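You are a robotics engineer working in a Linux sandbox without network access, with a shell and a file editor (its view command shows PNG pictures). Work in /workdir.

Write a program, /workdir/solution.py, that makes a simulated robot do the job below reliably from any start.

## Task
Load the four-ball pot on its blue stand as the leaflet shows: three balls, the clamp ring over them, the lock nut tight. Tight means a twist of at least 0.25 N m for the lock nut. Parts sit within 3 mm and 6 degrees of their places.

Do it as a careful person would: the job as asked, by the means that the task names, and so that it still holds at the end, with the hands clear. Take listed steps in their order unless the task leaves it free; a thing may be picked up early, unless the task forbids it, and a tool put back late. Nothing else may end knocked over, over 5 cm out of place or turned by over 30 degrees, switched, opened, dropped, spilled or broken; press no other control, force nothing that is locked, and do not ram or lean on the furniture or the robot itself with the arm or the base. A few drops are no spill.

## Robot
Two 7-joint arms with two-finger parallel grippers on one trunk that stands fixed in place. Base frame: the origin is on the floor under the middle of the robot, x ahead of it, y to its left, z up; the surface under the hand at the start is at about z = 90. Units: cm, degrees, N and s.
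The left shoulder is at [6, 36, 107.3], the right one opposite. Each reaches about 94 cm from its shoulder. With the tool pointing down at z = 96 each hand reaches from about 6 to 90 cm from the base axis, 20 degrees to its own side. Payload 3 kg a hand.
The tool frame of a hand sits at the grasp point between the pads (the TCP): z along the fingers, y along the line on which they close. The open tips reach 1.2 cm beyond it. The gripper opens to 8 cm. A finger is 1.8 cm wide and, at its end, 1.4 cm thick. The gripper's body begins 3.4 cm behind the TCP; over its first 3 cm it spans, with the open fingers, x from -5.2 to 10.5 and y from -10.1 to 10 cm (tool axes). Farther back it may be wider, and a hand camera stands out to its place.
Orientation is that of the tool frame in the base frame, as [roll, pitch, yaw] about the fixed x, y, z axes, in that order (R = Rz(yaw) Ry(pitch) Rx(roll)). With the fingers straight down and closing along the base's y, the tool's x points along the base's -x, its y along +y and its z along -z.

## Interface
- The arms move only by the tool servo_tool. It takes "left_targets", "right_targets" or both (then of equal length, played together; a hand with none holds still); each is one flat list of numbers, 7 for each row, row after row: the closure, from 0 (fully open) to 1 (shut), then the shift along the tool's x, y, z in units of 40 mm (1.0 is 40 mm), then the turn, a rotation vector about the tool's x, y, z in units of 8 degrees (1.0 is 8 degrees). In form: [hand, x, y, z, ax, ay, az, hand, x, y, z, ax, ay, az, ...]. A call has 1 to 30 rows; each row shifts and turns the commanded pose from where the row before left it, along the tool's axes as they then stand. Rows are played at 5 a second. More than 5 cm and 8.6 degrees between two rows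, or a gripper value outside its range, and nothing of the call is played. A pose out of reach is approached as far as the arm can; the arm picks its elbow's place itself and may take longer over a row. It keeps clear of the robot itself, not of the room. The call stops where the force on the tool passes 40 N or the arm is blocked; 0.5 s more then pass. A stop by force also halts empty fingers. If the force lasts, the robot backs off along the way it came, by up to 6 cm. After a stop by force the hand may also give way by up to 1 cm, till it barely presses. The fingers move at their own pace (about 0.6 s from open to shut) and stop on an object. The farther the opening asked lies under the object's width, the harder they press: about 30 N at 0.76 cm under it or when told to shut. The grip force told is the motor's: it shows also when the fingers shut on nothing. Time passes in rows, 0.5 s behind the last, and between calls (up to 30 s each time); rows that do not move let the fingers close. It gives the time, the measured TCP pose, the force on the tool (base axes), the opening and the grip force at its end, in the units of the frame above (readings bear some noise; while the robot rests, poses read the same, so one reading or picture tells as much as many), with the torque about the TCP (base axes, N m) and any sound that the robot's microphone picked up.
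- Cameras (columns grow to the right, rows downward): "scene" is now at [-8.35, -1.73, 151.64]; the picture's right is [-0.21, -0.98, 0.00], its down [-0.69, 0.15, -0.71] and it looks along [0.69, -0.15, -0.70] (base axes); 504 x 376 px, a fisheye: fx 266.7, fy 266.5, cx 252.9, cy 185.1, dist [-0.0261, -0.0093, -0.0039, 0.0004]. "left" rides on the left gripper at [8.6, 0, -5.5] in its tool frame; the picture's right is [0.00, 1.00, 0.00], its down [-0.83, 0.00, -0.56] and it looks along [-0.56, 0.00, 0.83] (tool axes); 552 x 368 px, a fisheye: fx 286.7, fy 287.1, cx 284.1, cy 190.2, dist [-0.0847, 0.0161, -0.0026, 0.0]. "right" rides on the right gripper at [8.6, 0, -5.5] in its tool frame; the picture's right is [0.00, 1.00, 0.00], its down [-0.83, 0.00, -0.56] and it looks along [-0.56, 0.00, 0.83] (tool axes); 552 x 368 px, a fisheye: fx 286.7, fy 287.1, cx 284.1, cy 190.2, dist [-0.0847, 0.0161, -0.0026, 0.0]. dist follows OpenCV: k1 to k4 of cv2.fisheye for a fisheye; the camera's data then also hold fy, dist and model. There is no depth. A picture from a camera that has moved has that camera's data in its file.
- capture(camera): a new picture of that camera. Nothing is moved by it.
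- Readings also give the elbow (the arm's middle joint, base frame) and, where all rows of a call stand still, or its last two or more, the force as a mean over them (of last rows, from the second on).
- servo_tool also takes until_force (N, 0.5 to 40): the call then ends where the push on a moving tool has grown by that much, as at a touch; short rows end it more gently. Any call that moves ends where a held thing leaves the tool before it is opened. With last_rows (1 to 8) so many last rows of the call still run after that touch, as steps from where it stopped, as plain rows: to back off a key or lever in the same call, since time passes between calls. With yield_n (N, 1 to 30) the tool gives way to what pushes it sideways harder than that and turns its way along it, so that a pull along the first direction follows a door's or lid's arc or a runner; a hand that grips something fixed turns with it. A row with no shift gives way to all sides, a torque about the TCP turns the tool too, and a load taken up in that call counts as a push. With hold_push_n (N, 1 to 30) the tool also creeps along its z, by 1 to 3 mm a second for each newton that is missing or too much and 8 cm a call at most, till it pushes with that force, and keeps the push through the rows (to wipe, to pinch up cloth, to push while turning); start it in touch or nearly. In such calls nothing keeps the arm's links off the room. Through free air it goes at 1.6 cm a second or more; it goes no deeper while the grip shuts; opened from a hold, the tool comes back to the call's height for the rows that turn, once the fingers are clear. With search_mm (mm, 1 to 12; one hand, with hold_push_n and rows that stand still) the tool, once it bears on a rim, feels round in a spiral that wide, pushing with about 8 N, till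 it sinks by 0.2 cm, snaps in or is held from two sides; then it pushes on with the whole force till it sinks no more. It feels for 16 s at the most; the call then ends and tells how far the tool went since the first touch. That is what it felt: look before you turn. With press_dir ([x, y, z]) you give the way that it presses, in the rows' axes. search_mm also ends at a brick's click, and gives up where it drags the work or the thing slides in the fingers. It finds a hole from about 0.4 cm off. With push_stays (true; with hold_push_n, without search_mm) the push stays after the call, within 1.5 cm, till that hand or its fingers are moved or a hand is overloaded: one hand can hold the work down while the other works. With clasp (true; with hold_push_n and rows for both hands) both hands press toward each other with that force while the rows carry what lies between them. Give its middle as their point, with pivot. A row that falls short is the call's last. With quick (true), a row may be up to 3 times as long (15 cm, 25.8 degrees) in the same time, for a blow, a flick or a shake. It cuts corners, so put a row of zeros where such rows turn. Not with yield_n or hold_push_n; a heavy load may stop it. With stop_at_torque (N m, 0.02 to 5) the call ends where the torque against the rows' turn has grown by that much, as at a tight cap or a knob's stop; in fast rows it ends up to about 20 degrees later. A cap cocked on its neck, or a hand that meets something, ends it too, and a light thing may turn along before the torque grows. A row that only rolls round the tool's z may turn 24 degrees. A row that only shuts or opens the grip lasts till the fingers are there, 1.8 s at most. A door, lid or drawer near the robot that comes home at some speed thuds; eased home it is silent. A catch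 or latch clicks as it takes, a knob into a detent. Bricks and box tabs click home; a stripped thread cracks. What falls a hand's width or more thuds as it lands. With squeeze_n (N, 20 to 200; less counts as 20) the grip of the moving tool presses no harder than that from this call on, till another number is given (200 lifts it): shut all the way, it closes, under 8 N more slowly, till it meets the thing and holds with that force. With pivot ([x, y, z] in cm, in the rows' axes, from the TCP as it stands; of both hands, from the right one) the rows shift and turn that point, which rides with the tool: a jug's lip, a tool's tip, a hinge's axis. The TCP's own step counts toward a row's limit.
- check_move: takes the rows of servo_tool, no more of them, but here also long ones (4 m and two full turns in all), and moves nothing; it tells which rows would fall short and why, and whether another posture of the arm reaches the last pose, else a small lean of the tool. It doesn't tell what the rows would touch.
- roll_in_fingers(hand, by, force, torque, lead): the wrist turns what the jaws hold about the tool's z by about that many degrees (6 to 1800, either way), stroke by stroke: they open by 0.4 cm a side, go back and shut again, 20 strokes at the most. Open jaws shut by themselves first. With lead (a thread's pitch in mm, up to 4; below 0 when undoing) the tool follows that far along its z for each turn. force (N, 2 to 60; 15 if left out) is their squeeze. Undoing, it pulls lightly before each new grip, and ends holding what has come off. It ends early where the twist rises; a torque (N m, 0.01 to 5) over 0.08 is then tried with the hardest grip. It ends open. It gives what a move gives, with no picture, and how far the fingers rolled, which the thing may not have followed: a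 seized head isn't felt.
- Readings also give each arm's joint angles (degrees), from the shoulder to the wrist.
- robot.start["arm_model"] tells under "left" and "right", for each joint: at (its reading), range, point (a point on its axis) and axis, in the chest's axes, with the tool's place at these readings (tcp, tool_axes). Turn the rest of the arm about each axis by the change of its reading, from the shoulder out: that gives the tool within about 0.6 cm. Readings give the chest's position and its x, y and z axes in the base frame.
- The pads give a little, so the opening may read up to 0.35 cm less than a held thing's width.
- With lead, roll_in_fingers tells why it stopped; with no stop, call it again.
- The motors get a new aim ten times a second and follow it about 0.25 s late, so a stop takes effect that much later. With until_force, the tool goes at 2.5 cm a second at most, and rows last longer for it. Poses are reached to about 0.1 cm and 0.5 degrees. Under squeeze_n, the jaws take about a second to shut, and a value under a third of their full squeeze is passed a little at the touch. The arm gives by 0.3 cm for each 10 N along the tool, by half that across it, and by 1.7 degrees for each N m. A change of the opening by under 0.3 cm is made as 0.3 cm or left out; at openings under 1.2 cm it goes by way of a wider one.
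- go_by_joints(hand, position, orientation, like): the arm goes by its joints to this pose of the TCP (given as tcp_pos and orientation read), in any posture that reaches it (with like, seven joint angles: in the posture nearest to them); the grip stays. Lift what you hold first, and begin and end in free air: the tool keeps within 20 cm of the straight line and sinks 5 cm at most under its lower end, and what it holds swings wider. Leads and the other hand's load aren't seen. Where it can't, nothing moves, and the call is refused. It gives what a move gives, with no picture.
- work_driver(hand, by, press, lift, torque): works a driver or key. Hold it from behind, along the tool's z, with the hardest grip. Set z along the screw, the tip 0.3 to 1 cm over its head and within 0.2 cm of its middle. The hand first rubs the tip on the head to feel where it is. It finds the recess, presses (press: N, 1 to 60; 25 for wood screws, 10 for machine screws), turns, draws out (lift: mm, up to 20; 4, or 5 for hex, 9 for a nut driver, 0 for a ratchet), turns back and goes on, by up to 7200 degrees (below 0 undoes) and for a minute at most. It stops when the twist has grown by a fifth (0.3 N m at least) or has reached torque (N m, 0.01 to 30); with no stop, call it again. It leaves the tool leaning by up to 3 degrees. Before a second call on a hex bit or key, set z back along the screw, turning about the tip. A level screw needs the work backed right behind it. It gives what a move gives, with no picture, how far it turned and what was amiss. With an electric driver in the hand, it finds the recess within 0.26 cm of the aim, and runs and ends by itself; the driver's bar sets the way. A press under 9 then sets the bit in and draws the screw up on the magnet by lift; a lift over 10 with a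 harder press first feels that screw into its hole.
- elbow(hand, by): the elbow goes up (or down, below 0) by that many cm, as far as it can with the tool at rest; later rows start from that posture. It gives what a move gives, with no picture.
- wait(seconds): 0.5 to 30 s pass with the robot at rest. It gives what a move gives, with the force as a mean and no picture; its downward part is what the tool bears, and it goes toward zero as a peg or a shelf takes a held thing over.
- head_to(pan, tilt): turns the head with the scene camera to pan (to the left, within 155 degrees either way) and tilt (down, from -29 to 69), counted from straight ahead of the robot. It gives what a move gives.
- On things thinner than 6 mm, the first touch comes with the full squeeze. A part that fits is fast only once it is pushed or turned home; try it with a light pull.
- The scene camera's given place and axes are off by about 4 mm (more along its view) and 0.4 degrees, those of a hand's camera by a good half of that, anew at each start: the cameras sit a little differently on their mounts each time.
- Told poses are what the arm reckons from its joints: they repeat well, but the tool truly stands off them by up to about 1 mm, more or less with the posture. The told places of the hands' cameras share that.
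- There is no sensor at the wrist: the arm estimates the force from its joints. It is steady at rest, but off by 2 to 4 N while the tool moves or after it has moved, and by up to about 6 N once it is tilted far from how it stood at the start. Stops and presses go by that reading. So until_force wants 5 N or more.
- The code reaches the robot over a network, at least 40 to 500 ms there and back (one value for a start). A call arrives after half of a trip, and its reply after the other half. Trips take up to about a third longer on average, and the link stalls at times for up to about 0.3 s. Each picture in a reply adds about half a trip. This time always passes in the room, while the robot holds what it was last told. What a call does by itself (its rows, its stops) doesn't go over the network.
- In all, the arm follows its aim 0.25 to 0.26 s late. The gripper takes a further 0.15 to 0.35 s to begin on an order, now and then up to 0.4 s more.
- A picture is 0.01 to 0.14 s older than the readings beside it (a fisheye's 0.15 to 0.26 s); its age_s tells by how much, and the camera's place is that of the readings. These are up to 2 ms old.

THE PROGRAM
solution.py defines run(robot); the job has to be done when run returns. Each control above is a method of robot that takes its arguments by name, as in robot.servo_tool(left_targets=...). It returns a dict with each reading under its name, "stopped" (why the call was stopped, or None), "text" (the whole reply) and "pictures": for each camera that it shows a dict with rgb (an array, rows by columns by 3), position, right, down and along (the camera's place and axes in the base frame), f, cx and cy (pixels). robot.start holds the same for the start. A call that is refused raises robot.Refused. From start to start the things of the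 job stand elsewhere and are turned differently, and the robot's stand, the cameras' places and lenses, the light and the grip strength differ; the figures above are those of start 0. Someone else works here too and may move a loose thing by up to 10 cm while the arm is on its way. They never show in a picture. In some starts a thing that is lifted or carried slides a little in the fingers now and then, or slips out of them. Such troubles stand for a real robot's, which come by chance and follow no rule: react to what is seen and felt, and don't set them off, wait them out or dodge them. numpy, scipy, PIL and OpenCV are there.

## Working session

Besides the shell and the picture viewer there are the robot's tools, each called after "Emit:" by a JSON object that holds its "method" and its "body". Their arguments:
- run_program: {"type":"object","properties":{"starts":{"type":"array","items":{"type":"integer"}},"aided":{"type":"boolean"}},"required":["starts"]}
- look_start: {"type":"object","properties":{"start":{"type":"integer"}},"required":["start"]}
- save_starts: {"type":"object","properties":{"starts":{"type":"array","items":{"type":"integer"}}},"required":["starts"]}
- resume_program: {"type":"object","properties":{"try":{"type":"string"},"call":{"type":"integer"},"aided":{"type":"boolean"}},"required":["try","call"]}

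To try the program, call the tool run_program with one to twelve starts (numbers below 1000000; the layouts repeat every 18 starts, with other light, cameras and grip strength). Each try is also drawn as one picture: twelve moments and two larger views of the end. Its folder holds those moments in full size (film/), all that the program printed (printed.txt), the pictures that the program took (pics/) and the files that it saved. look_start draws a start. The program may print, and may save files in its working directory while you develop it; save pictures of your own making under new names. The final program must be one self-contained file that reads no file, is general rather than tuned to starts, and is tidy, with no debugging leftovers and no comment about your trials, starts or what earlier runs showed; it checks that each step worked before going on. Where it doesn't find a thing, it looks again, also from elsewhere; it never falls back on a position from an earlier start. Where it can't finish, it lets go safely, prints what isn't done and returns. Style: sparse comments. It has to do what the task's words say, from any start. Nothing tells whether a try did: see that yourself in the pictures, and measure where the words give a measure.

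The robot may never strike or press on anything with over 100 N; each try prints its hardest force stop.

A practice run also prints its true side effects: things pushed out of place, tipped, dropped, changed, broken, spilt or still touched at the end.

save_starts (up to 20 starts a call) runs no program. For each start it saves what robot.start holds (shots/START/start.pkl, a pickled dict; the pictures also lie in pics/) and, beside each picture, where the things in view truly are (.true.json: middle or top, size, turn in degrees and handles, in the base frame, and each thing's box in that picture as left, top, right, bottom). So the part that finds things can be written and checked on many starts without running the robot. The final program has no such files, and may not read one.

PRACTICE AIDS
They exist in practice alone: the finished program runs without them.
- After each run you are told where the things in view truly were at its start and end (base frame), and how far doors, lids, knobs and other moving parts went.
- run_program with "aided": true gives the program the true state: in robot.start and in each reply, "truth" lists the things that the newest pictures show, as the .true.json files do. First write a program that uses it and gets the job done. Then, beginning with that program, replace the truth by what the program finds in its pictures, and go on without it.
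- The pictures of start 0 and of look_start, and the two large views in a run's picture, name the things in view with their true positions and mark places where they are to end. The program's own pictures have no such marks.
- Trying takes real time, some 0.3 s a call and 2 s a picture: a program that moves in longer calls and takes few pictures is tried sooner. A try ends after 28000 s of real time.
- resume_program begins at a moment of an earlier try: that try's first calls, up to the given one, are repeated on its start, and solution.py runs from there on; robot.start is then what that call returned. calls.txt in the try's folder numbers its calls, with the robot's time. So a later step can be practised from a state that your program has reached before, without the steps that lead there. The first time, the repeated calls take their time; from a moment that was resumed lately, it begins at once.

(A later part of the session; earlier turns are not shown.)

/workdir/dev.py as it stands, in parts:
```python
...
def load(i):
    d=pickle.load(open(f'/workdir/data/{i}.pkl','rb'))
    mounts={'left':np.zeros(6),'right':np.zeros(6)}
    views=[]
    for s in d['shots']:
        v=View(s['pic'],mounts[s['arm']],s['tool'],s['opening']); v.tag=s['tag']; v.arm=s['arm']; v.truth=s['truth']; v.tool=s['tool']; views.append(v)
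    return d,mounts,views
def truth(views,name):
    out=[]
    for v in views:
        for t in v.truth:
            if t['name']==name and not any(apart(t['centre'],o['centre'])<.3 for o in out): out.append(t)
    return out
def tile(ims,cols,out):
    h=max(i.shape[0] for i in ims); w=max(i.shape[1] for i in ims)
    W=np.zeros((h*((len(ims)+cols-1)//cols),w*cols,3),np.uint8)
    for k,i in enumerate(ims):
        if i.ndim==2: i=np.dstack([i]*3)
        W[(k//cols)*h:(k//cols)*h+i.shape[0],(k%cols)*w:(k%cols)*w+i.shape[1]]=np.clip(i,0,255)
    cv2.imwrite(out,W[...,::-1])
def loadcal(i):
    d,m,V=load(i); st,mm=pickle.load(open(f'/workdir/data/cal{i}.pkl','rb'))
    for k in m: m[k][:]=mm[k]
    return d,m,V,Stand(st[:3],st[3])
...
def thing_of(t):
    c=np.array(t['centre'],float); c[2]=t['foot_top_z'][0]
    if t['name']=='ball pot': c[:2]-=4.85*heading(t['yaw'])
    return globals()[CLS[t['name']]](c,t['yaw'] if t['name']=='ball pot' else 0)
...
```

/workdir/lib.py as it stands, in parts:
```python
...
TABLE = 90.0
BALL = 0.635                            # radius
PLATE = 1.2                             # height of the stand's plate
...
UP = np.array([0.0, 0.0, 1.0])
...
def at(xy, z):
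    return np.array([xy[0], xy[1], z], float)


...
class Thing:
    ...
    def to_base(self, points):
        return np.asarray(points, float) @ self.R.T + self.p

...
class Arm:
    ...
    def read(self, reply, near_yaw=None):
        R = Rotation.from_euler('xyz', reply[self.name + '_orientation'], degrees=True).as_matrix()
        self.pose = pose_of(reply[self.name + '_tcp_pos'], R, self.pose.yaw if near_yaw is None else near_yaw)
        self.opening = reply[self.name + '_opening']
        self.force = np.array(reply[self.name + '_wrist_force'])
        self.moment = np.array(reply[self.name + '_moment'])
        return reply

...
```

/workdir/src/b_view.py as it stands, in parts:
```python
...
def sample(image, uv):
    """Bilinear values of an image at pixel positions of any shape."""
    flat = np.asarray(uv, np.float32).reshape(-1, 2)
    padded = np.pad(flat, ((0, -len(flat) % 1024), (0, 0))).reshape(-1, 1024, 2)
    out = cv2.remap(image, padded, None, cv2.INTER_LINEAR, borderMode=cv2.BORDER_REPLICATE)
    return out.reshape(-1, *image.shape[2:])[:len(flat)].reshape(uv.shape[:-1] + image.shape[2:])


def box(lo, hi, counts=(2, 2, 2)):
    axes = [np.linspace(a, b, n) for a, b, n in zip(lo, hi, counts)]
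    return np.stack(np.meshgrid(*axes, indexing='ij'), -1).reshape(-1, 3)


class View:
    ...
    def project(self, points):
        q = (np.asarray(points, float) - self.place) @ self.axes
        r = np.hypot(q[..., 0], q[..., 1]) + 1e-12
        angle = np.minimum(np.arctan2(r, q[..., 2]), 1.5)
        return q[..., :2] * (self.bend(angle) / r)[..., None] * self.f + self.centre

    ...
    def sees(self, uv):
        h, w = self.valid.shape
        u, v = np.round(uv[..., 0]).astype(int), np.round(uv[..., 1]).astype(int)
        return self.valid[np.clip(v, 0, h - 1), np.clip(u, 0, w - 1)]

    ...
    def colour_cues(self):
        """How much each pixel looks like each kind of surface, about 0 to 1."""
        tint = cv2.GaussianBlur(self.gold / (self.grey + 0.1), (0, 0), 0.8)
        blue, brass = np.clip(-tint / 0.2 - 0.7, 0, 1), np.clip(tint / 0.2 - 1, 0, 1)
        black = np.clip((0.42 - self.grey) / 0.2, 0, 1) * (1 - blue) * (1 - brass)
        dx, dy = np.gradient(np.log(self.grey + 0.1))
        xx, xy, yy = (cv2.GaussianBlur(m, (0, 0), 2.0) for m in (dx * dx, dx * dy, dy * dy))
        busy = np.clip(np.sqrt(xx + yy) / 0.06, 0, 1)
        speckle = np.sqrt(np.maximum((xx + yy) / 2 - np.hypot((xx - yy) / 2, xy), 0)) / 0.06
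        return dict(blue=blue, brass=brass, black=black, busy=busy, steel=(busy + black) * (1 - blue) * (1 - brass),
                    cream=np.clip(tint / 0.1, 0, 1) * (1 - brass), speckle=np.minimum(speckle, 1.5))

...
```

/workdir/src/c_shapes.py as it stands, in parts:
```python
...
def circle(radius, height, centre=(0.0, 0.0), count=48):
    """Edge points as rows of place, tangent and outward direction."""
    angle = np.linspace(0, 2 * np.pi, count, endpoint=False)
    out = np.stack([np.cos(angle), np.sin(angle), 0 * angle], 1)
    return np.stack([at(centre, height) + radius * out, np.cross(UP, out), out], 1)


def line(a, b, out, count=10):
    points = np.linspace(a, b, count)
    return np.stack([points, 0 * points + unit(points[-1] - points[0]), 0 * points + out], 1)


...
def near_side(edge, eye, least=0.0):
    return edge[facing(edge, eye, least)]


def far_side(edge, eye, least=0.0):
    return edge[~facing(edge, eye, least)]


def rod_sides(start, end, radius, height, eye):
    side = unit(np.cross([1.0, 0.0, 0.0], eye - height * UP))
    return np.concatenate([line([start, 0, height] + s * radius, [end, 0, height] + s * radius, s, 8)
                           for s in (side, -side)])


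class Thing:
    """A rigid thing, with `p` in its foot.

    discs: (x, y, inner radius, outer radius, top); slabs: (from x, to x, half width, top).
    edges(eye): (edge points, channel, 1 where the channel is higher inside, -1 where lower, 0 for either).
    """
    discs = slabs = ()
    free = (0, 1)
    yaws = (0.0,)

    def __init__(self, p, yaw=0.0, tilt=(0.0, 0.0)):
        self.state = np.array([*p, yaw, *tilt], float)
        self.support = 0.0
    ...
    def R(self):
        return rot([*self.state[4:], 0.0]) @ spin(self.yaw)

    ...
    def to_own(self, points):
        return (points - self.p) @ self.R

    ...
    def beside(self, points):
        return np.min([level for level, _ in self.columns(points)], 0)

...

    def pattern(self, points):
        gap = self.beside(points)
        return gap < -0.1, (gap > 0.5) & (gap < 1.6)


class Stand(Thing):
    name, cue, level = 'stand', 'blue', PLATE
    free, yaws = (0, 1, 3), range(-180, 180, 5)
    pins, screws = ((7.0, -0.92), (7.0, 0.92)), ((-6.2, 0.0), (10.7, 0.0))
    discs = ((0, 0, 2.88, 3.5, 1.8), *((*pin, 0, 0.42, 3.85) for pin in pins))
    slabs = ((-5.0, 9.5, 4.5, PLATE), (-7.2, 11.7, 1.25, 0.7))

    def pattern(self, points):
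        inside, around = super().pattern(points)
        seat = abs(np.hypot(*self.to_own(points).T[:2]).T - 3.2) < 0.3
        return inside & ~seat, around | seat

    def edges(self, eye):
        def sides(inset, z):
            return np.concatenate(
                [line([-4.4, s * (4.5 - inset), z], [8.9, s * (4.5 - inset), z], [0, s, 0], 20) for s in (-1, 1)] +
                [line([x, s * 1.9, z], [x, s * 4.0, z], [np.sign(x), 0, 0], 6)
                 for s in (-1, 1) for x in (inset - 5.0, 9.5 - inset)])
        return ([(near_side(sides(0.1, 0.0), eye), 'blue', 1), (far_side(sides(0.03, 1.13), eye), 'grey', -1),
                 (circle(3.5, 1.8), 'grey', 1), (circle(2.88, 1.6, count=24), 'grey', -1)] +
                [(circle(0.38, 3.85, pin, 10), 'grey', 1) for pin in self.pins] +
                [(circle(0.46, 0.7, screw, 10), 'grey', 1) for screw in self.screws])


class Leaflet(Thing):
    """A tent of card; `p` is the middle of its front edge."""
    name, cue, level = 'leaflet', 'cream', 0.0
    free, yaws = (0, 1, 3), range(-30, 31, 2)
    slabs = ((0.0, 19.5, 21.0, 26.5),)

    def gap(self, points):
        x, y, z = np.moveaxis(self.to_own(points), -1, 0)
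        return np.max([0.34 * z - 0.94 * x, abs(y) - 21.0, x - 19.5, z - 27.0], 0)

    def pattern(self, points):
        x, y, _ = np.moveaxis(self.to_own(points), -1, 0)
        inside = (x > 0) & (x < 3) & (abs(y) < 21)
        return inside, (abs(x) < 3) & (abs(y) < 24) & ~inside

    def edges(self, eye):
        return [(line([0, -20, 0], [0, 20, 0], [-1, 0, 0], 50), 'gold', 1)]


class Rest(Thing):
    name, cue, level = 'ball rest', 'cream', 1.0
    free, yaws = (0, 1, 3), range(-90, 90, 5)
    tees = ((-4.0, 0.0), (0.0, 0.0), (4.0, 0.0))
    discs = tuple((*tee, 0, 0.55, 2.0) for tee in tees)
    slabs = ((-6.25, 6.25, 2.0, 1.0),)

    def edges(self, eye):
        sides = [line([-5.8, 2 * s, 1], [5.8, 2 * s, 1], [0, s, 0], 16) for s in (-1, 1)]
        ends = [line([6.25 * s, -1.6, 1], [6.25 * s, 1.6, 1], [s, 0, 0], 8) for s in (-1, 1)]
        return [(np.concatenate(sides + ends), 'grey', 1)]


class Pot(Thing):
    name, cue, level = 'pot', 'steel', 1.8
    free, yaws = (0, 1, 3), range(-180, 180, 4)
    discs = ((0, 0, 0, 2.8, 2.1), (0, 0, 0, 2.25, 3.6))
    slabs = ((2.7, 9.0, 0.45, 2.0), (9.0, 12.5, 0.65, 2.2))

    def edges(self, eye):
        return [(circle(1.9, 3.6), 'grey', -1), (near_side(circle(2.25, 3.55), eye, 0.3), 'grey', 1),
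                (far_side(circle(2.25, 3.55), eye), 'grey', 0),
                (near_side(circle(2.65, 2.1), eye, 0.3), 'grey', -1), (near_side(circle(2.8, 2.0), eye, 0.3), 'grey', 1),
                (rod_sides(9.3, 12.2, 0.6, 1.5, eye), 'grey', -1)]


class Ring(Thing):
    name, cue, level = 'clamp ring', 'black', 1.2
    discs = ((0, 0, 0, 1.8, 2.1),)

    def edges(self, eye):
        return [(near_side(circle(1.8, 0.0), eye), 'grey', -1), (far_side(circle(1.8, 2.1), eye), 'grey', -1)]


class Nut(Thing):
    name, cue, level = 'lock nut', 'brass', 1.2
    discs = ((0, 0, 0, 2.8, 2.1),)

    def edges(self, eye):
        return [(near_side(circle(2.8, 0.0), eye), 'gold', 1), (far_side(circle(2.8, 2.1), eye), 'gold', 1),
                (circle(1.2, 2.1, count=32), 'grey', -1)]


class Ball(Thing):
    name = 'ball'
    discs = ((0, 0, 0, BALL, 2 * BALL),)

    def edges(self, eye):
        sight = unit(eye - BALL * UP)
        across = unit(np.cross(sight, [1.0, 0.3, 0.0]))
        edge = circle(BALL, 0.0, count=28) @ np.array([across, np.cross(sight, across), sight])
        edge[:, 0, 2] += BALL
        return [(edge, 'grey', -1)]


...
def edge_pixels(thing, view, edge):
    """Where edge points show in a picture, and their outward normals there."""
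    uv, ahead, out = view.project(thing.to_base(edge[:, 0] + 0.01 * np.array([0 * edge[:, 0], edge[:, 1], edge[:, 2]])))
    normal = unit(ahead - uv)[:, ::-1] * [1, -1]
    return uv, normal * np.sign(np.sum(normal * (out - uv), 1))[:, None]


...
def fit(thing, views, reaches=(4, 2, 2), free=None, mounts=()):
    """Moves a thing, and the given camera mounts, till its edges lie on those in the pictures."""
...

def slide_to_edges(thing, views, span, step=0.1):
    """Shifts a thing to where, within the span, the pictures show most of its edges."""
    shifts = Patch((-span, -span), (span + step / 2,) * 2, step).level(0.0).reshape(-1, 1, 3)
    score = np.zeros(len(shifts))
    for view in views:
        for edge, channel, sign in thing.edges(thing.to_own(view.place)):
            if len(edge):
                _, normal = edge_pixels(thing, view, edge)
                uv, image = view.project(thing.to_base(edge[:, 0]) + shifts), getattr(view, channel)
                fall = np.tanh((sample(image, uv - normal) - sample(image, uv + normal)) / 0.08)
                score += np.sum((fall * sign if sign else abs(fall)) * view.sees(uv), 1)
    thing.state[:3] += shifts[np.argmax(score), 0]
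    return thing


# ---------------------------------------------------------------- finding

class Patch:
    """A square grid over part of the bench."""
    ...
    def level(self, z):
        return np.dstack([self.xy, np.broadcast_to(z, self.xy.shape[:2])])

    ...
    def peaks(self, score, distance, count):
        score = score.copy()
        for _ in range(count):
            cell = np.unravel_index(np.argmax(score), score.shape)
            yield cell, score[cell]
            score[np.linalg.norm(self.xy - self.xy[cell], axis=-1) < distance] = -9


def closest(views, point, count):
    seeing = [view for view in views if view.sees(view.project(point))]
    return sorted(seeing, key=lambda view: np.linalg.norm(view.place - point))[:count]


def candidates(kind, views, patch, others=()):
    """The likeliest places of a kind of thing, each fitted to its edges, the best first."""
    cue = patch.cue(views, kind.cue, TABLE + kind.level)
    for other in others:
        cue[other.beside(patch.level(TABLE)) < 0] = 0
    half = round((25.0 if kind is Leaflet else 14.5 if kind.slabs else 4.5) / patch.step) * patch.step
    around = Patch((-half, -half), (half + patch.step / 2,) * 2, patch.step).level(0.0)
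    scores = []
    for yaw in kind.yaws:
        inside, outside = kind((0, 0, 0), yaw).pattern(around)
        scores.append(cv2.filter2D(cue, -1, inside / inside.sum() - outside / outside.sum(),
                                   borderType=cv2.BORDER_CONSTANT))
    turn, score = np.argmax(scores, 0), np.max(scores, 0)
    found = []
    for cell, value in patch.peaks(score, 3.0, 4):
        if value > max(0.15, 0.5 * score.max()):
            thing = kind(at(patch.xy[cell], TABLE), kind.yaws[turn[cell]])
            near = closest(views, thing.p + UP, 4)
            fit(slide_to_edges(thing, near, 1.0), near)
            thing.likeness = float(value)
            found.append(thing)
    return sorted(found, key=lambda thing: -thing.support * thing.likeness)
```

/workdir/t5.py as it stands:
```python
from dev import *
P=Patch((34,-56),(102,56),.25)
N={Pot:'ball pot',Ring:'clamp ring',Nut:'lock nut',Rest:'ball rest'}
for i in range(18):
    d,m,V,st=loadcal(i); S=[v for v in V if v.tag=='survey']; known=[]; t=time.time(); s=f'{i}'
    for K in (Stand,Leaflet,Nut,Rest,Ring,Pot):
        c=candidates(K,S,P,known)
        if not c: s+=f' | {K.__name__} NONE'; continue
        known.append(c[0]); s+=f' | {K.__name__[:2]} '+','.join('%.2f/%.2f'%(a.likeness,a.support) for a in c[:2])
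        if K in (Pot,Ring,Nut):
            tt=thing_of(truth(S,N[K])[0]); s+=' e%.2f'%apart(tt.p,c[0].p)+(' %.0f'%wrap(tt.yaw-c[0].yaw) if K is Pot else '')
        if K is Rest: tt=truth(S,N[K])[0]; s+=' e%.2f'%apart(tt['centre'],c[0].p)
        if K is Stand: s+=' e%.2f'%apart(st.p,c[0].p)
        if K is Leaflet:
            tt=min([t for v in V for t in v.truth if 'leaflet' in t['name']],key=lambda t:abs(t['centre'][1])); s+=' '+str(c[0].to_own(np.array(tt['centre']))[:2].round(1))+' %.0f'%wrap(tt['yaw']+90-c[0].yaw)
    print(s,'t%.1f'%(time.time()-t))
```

View /workdir/v/c.png

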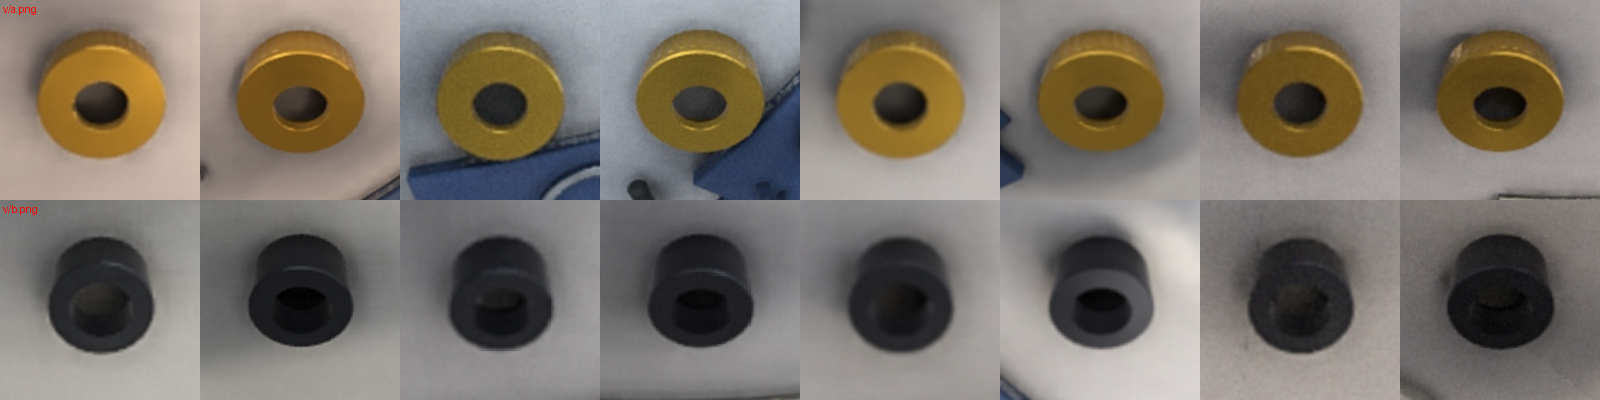

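```bash
cd /workdir; python3 - <<'E'
s=open('src/b_view.py').read()
s=s.replace("cream=np.clip(tint / 0.1, 0, 1) * (1 - brass)","cream=np.clip(tint / 0.1, -0.7, 1.5) * plain")
s=s.replace("        black = np.clip((0.42 - self.grey) / 0.2, 0, 1) * (1 - blue) * (1 - brass)\n","        plain = (1 - blue) * (1 - brass)\n        black = np.clip((0.45 - self.grey) / 0.2, 0, 1) * plain\n")
s=s.replace("steel=(busy + black) * (1 - blue) * (1 - brass)","steel=busy * plain")
open('src/b_view.py','w').write(s)
s=open('src/c_shapes.py').read()
s=s.replace('''    def pattern(self, points):
        gap = self.beside(points)
        return gap < -0.1, (gap > 0.5) & (gap < 1.6)
''','''    def masks(self, points):
        gap = self.beside(points)
        return gap < -0.1, (gap > 0.5) & (gap < 1.6)
''')
s=s.replace('''    edges(eye):''','''    patterns(points): (cue, its height, where the cue is high, where it is low).
    edges(eye):''')
s=s.replace("name, cue, level = 'stand', 'blue', PLATE","name = 'stand'")
s=s.replace('''    def pattern(self, points):
        inside, around = super().pattern(points)
        seat = abs(np.hypot(*self.to_own(points).T[:2]).T - 3.2) < 0.3
        return inside & ~seat, around | seat
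''','''    def patterns(self, points):
        inside, around = self.masks(points)
        seat = abs(np.linalg.norm(points - self.p, axis=-1) - 3.2) < 0.3
        return [('blue', PLATE, inside & ~seat, around | seat)]
''')
s=s.replace("name, cue, level = 'leaflet', 'cream', 0.0","name = 'leaflet'")
s=s.replace('''    def pattern(self, points):
        x, y, _ = np.moveaxis(self.to_own(points), -1, 0)
        inside = (x > 0) & (x < 3) & (abs(y) < 21)
        return inside, (abs(x) < 3) & (abs(y) < 24) & ~inside
''','''    def patterns(self, points):
        x, y, _ = np.moveaxis(self.to_own(points), -1, 0)
        inside = (x > 0.4) & (x < 2.5) & (abs(y) < 21)
        return [('cream', 0.0, inside, (abs(x) < 2.5) & (abs(y) < 24) & ~inside),
                ('busy', 0.0, (abs(x - 0.4) < 0.6) & (abs(y) < 21), (abs(x + 1) < 2) & (abs(y) < 25) & (x < -1))]
''')
s=s.replace("[(line([0, -20, 0], [0, 20, 0], [-1, 0, 0], 50), 'gold', 1)]","[(line([0.4, -20, 0], [0.4, 20, 0], [-1, 0, 0], 50), 'grey', 1)]")
s=s.replace("name, cue, level = 'ball rest', 'cream', 1.0","name = 'ball rest'")
s=s.replace('''    slabs = ((-6.25, 6.25, 2.0, 1.0),)

''','''    slabs = ((-6.25, 6.25, 2.0, 1.0),)

    def patterns(self, points):
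        gap = self.beside(points)
        return [('cream', 1.0, *self.masks(points)), ('busy', 1.0, abs(gap) < 0.25, abs(abs(gap) - 1.0) < 0.2)]

''')
a=s.index("class Pot(Thing)"); b=s.index("class Ball(Thing)")
s=s[:a]+'''class Pot(Thing):
    name = 'pot'
    free, yaws = (0, 1, 3), range(-180, 180, 4)
    discs = ((0, 0, 0, 2.8, 2.1), (0, 0, 0, 2.25, 3.6))
    slabs = ((2.7, 9.0, 0.5, 1.9), (9.0, 12.5, 0.68, 2.1))

    def patterns(self, points):
        inside, around = self.masks(points)
        grip = self.to_own(points)[..., 0] > 9
        return [('steel', 2.2, inside & ~grip, around & ~grip), ('black', 1.4, inside & grip, around & grip)]

    def edges(self, eye):
        return [(near_side(circle(1.92, 3.6), eye), 'grey', -1), (far_side(circle(1.85, 3.55), eye), 'grey', -1),
                (near_side(circle(2.24, 3.55), eye, 0.3), 'grey', 1), (far_side(circle(2.24, 3.55), eye), 'grey', 0),
                (near_side(circle(2.7, 2.1), eye, 0.3), 'grey', -1), (near_side(circle(2.82, 2.0), eye, 0.3), 'grey', 1),
                (rod_sides(9.3, 12.2, 0.66, 1.35, eye), 'grey', -1)]


class Ring(Thing):
    name = 'clamp ring'
    discs = ((0, 0, 0, 1.8, 2.1),)

    def patterns(self, points):
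        return [('black', 1.2, *self.masks(points))]

    def edges(self, eye):
        return [(near_side(circle(1.77, 0.0), eye), 'grey', -1), (far_side(circle(1.77, 2.1), eye), 'grey', -1)]


class Nut(Thing):
    name = 'lock nut'
    discs = ((0, 0, 0, 2.8, 2.1),)

    def patterns(self, points):
        return [('brass', 1.2, *self.masks(points))]

    def edges(self, eye):
        return [(near_side(circle(2.73, 0.0), eye), 'gold', 1), (far_side(circle(2.75, 2.1), eye), 'gold', 1),
                (near_side(circle(1.19, 2.1), eye), 'grey', -1)]


'''+s[b:]
a=s.index("def slide_to_edges"); b=s.index("# ---------------------------------------------------------------- finding")
s=s[:a]+'''def jump_to_edges(thing, views, changes):
    """Makes that change (x, y, yaw) to a thing after which the pictures show most of its edges."""
    score = np.zeros(len(changes))
    turns = Rotation.from_rotvec(changes[:, 2:] * UP, degrees=True).as_matrix()
    for view in views:
        for edge, channel, sign in thing.edges(thing.to_own(view.place)):
            if len(edge):
                _, normal = edge_pixels(thing, view, edge)
                points = edge[:, 0] @ thing.R.T @ turns.transpose(0, 2, 1) + (thing.p + changes * [1, 1, 0])[:, None]
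                uv, image = view.project(points), getattr(view, channel)
                fall = np.tanh((sample(image, uv - normal) - sample(image, uv + normal)) / 0.08)
                score += np.sum((fall * sign if sign else abs(fall)) * view.sees(uv), 1)
    thing.state[[0, 1, 3]] += changes[np.argmax(score)]


def measure(thing, views, span=1.0, free=None):
    """Finds a thing's exact place from one that is right within the span."""
    jump_to_edges(thing, views, box((-span, -span, 0), (span, span, 0), (21, 21, 1)))
    if 3 in thing.free:
        jump_to_edges(thing, views, box((0, 0, -12), (0, 0, 12), (1, 1, 49)))
    return fit(thing, views, (3, 2, 2), free)


'''+s[b:]
a=s.index("def candidates")
s=s[:a]+'''def candidates(kind, views, patch, others=()):
    """The likeliest places of a kind of thing, each fitted to its edges, the best first."""
    half = round((26.0 if kind is Leaflet else 14.5 if kind.slabs else 4.5) / patch.step) * patch.step
    around = Patch((-half, -half), (half + patch.step / 2,) * 2, patch.step).level(0.0)
    untaken = np.all([other.beside(patch.level(TABLE)) > 0.3 for other in others], 0)
    cues = [patch.cue(views, name, TABLE + z) * untaken for name, z, _, _ in kind((0, 0, 0)).patterns(around)]
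    scores = [np.mean([cv2.filter2D(cue, -1, high / high.sum() - low / low.sum(), borderType=cv2.BORDER_CONSTANT)
                       for cue, (_, _, high, low) in zip(cues, kind((0, 0, 0), yaw).patterns(around))], 0)
              for yaw in kind.yaws]
    turn, score = np.argmax(scores, 0), np.max(scores, 0)
    found = []
    for cell, value in patch.peaks(score, 3.0, 5):
        if value > max(0.12, 0.6 * score.max()):
            thing = kind(at(patch.xy[cell], TABLE), kind.yaws[turn[cell]])
            thing.likeness = float(value)
            found.append(measure(thing, closest(views, thing.p + UP, 4)))
    return sorted(found, key=lambda thing: -thing.support * thing.likeness)
'''
open('src/c_shapes.py','w').write(s)
E
python3 t5.py
```

```text
0 | St 0.76/0.76,0.58/0.37 e0.02 | Le 0.53/0.93,0.49/0.93 [9.3 0.8] -0 | Nu 0.90/0.88 e0.08 | Re 0.42/0.72,0.29/0.43 e0.01 | Ri 0.86/0.75 e0.05 | Po 0.71/0.71,0.57/0.26 e0.16 1 t4.9
1 | St 0.69/0.67,0.53/0.34 e0.02 | Le 0.52/0.91,0.47/0.93 [ 9.1 -0.5] 1 | Nu 0.90/0.76 e0.09 | Re 0.42/0.73,0.26/0.44 e0.28 | Ri 0.93/0.72 e0.28 | Po 0.68/0.67,0.43/0.17 e0.13 -0 t4.5
2 | St 0.68/0.75,0.52/0.35 e0.02 | Le 0.45/0.88,0.40/0.96 [9.1 0.1] 0 | Nu 0.92/0.75 e0.05 | Re 0.39/0.88,0.26/0.51 e0.06 | Ri 0.83/0.86 e0.03 | Po 0.70/0.70,0.45/0.11 e0.02 0 t4.7
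3 | St 0.75/0.68,0.57/0.36 e0.03 | Le 0.49/0.97,0.47/0.97 [9.2 0.3] 0 | Nu 0.88/0.74 e0.21 | Re 0.47/0.78,0.29/0.49 e0.07 | Ri 0.87/0.84 e0.08 | Po 0.66/0.63,0.47/0.20 e0.11 0 t4.7
4 | St 0.71/0.74,0.55/0.36 e0.01 | Le 0.45/0.92,0.41/0.94 [9.3 1.4] 0 | Nu 0.93/0.67 e0.05 | Re 0.36/0.68,0.22/0.41 e0.16 | Ri 0.90/0.81 e0.11 | Po 0.62/0.56,0.49/0.19 e0.14 -0 t4.8
5 | St 0.75/0.77,0.58/0.40 e0.04 | Le 0.52/0.69,0.48/0.70 [9.4 0.4] -1 | Nu 0.89/0.74 e0.33 | Re 0.45/0.62,0.30/0.42 e0.10 | Ri 0.91/0.78 e0.08 | Po 0.60/0.56,0.47/0.23 e0.25 0 t4.7
6 | St 0.69/0.73,0.59/0.37 e0.03 | Le 0.59/0.91,0.60/0.88 [ 66.8 -35.6] -3 | Nu 0.90/0.88 e0.08 | Re 0.43/0.87,0.28/0.29 e0.17 | Ri 0.83/0.92 e0.15 | Po 0.65/0.72,0.45/0.21 e0.10 0 t4.7
7 | St 0.68/0.78,0.53/0.39 e0.02 | Le 0.43/0.87,0.39/0.86 [ 9.3 -0.1] 1 | Nu 0.87/0.91 e0.09 | Re 0.40/0.87,0.28/0.54 e0.03 | Ri 0.87/0.88 e0.11 | Po 0.67/0.63 e0.08 0 t4.6
8 | St 0.72/0.81,0.53/0.41 e0.03 | Le 0.42/0.81,0.44/0.76 [ 9.1 12.4] 1 | Nu 0.93/0.64 e0.24 | Re 0.44/0.83,0.30/0.46 e0.12 | Ri 0.87/0.82 e0.10 | Po 0.57/0.49,0.34/0.18 e0.14 -0 t5.4
9 | St 0.75/0.75,0.58/0.39 e0.01 | Le 0.52/0.90,0.47/0.94 [ 9.3 -1.8] -0 | Nu 0.83/0.90 e0.20 | Re 0.39/0.85,0.24/0.52 e0.09 | Ri 0.84/0.94 e0.10 | Po 0.73/0.68,0.58/0.20 e0.10 -0 t5.0
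10 | St 0.69/0.81,0.51/0.43 e0.00 | Le 0.49/0.81,0.53/0.67 [9.4 2.6] 0 | Nu 0.93/0.86 e0.05 | Re 0.40/0.88,0.27/0.53 e0.03 | Ri 0.76/0.93,0.53/0.28 e0.07 | Po 0.74/0.73,0.49/0.22 e0.12 -1 t5.0
11 | St 0.67/0.79,0.49/0.42 e0.01 | Le 0.49/0.82,0.44/0.83 [9.2 0.6] 0 | Nu 0.88/0.84 e0.08 | Re 0.42/0.87,0.30/0.53 e0.07 | Ri 0.90/0.80 e0.15 | Po 0.75/0.63,0.48/0.16 e0.03 -0 t5.2
12 | St 0.64/0.72,0.49/0.37 e0.07 | Le 0.48/0.90,0.46/0.91 [9.2 0.7] 0 | Nu 0.90/0.67 e0.30 | Re 0.36/0.63,0.23/0.43 e0.06 | Ri 0.92/0.75 e0.11 | Po 0.76/0.55,0.50/0.15 e0.05 -0 t5.6
13 | St 0.71/0.76,0.57/0.38 e0.03 | Le 0.50/0.96,0.47/0.96 [ 9.2 -0.9] 0 | Nu 0.89/0.87 e0.17 | Re 0.45/0.84,0.28/0.54 e0.09 | Ri 0.90/0.91 e0.05 | Po 0.69/0.71,0.44/0.21 e0.17 -0 t4.8
14 | St 0.71/0.78,0.52/0.41 e0.02 | Le 0.53/0.80,0.49/0.79 [ 9.5 -0.4] 0 | Nu 0.89/0.82 e0.04 | Re 0.43/0.72,0.28/0.43 e0.07 | Ri 0.91/0.80 e0.12 | Po 0.71/0.73,0.56/0.21 e0.06 -0 t5.1
15 | St 0.73/0.86,0.54/0.45 e0.02 | Le 0.50/0.92,0.47/0.90 [9.6 0.6] -0 | Nu 0.86/0.78 e0.07 | Re 0.44/0.90,0.29/0.53 e0.10 | Ri 0.80/0.96 e0.05 | Po 0.72/0.62 e0.11 0 t4.9
16 | St 0.77/0.75,0.60/0.38 e0.02 | Le 0.54/0.95,0.49/0.96 [9.  1.1] -0 | Nu 0.88/0.82 e0.20 | Re 0.42/0.84,0.27/0.51 e0.12 | Ri 0.97/0.89 e0.16 | Po 0.68/0.62,0.50/0.23 e0.04 1 t4.9
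17 | St 0.71/0.77,0.56/0.40 e0.06 | Le 0.52/0.85,0.49/0.82 [9.4 0.1] 0 | Nu 0.87/0.78 e0.01 | Re 0.37/0.81,0.23/0.52 e0.05 | Ri 0.91/0.84 e0.11 | Po 0.73/0.71,0.50/0.22 e0.07 -0 t4.9
```

```bash
cd /workdir; cat > t6.py <<'E'
from dev import *
P=Patch((36,-56),(102,56),.25)
for i in range(18):
    d,m,V,st=loadcal(i); S=[v for v in V if v.tag=='survey']; known=[st]
    for K in (Leaflet,Nut,Rest,Ring,Pot):
        c=candidates(K,S,P if K is not Leaflet else Patch((62,-56),(108,56),.25),known)
        known.append(c[0] if K is not Leaflet else max(c,key=lambda t:t.likeness))
    pickle.dump([(type(k).__name__,k.state) for k in known],open(f'data/known{i}.pkl','wb'))
E
python3 t6.py
cat >> dev.py <<'E'
def known_of(i): return [globals()[n](s[:3],s[3]) for n,s in pickle.load(open(f'/workdir/data/known{i}.pkl','rb'))]
E
cat > t7.py <<'E'
from dev import *
P=Patch((38,-56),(95,56),.15)
ims=[]
for i in range(18):
    d,m,V,st=loadcal(i); S=[v for v in V if v.tag in('survey','cal')]; K=known_of(i); st,leaf,nut,rest,ring,pot=K
    T=[thing_of(t) for t in truth(S,'test ball')]
    best=np.zeros(P.xy.shape[:2]); lev=best.copy()
    for z in (90,91.2):
        c=P.level(z+BALL)
        free=np.min([k.gap(c) for k in K],0)>.4
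        if z>90: free&=st.gap(P.level(z-.1))<0
        for s in st.screws: free&=np.linalg.norm(c-st.to_base([*s,.7]),axis=-1)>.9
        cue=cv2.GaussianBlur(P.cue(S,'speckle',z+.75,.35),(0,0),1.5)*free
        lev[cue>best]=z; best=np.maximum(best,cue)
    out=[]
    for cell,val in P.peaks(best,1.2,9):
        p=at(P.xy[cell],lev[cell]); e=min(np.linalg.norm(p-t.p) for t in T)
        out.append('%.2f'%val+('*%.2f'%e if e<.8 else '(%.0f,%.0f)'%tuple(p[:2])))
    print(i,' '.join(out))
    if i in(2,4,9,12,13,14): ims.append(best[::-1,::-1]*300)
tile(ims,2,'v/a.png')
E
python3 t7.py
```

```text
0 1.40*0.15 1.38*0.25 1.29*0.16 0.94(62,-30) 0.90(68,14) 0.87(78,9) 0.78(95,45) 0.76(68,-49) 0.76(52,-28)
1 1.29*0.07 1.28(56,-44) 1.22*0.20 1.11(58,-50) 1.05*0.07 1.02(58,-43) 0.99(59,-50) 0.87(57,-49) 0.84(57,-42)
2 1.18(56,-44) 1.02*0.36 1.00(57,-50) 0.97(60,-23) 0.95*0.00 0.91(58,-43) 0.89*0.15 0.88(59,-50) 0.75(57,-42)
3 1.48(82,-41) 1.47(82,-43) 1.29*0.15 1.20*0.14 1.11*0.11 0.87(83,-44) 0.77(59,28) 0.72(69,-50) 0.61(73,-36)
4 1.39*0.00 1.13(62,-49) 1.01*0.25 0.90*0.24 0.90(64,-48) 0.80(64,-50) 0.76(63,-50) 0.72(81,-2) 0.70(61,-43)
5 1.46*0.07 1.42(57,-53) 1.34*0.11 1.26*0.15 1.05(74,-20) 1.04(57,-47) 0.94(59,-53) 0.91(57,-52) 0.88(72,13)
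6 1.40*0.25 1.26*0.05 1.25*0.20 0.97(69,23) 0.94(78,-54) 0.93(83,10) 0.79(65,21) 0.75(66,-56) 0.71(68,-56)
7 1.44(57,-45) 1.43*0.10 1.40*0.14 1.36*0.21 1.32(76,31) 1.26(59,-44) 1.24(56,-39) 1.03(57,-43) 1.02(58,-38)
8 1.39(89,-13) 1.16*0.10 1.11*0.25 1.07*0.21 0.97(87,-11) 0.96(85,-14) 0.93(88,-10) 0.89(51,-53) 0.76(53,-53)
9 1.49*0.20 1.42*0.47 1.33*0.07 1.02(70,-5) 0.89(56,-51) 0.88(69,-49) 0.83(69,23) 0.75(64,21) 0.69(65,-15)
10 1.40*0.07 1.40*0.22 1.33(52,-55) 1.20*0.15 1.08(54,-55) 1.00(51,-48) 0.85(53,-48) 0.77(52,-53) 0.74(54,-54)
11 1.26(53,-55) 1.20(54,-55) 1.16*0.10 1.11*0.29 1.10(58,-26) 1.07*0.05 0.90(51,-48) 0.88(53,-48) 0.75(53,-54)
12 1.45(57,-49) 1.45(58,-55) 1.34(58,-48) 1.16(68,-55) 1.15(95,-44) 1.15(59,-55) 1.10*0.27 1.09(56,-47) 1.03*0.14
13 1.46(77,27) 1.45*0.16 1.44*0.21 1.14(79,-27) 1.13*0.11 0.94(73,25) 0.93(75,-28) 0.79(63,-50) 0.72(62,-51)
14 1.27*0.34 1.20(51,-53) 1.18*0.18 1.17*0.21 1.00(52,-43) 0.94(53,-53) 0.78(53,-40) 0.70(51,-52) 0.61(53,-52)
15 1.46*0.20 1.37(51,-53) 1.35*0.25 1.34*0.11 1.11(53,-53) 0.72(64,-44) 0.70(51,-52) 0.68(53,-52) 0.68(52,-54)
16 1.10*0.32 1.04(72,-34) 1.03*0.22 0.99*0.18 0.88(68,-34) 0.86(68,-49) 0.77(60,-36) 0.72(57,-51) 0.69(61,-36)
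17 1.48*0.39 1.41(57,-55) 1.40(79,25) 1.39(57,-49) 1.35(58,-48) 1.34*0.16 1.32*0.05 1.21(59,-55) 1.04(68,-55)
```

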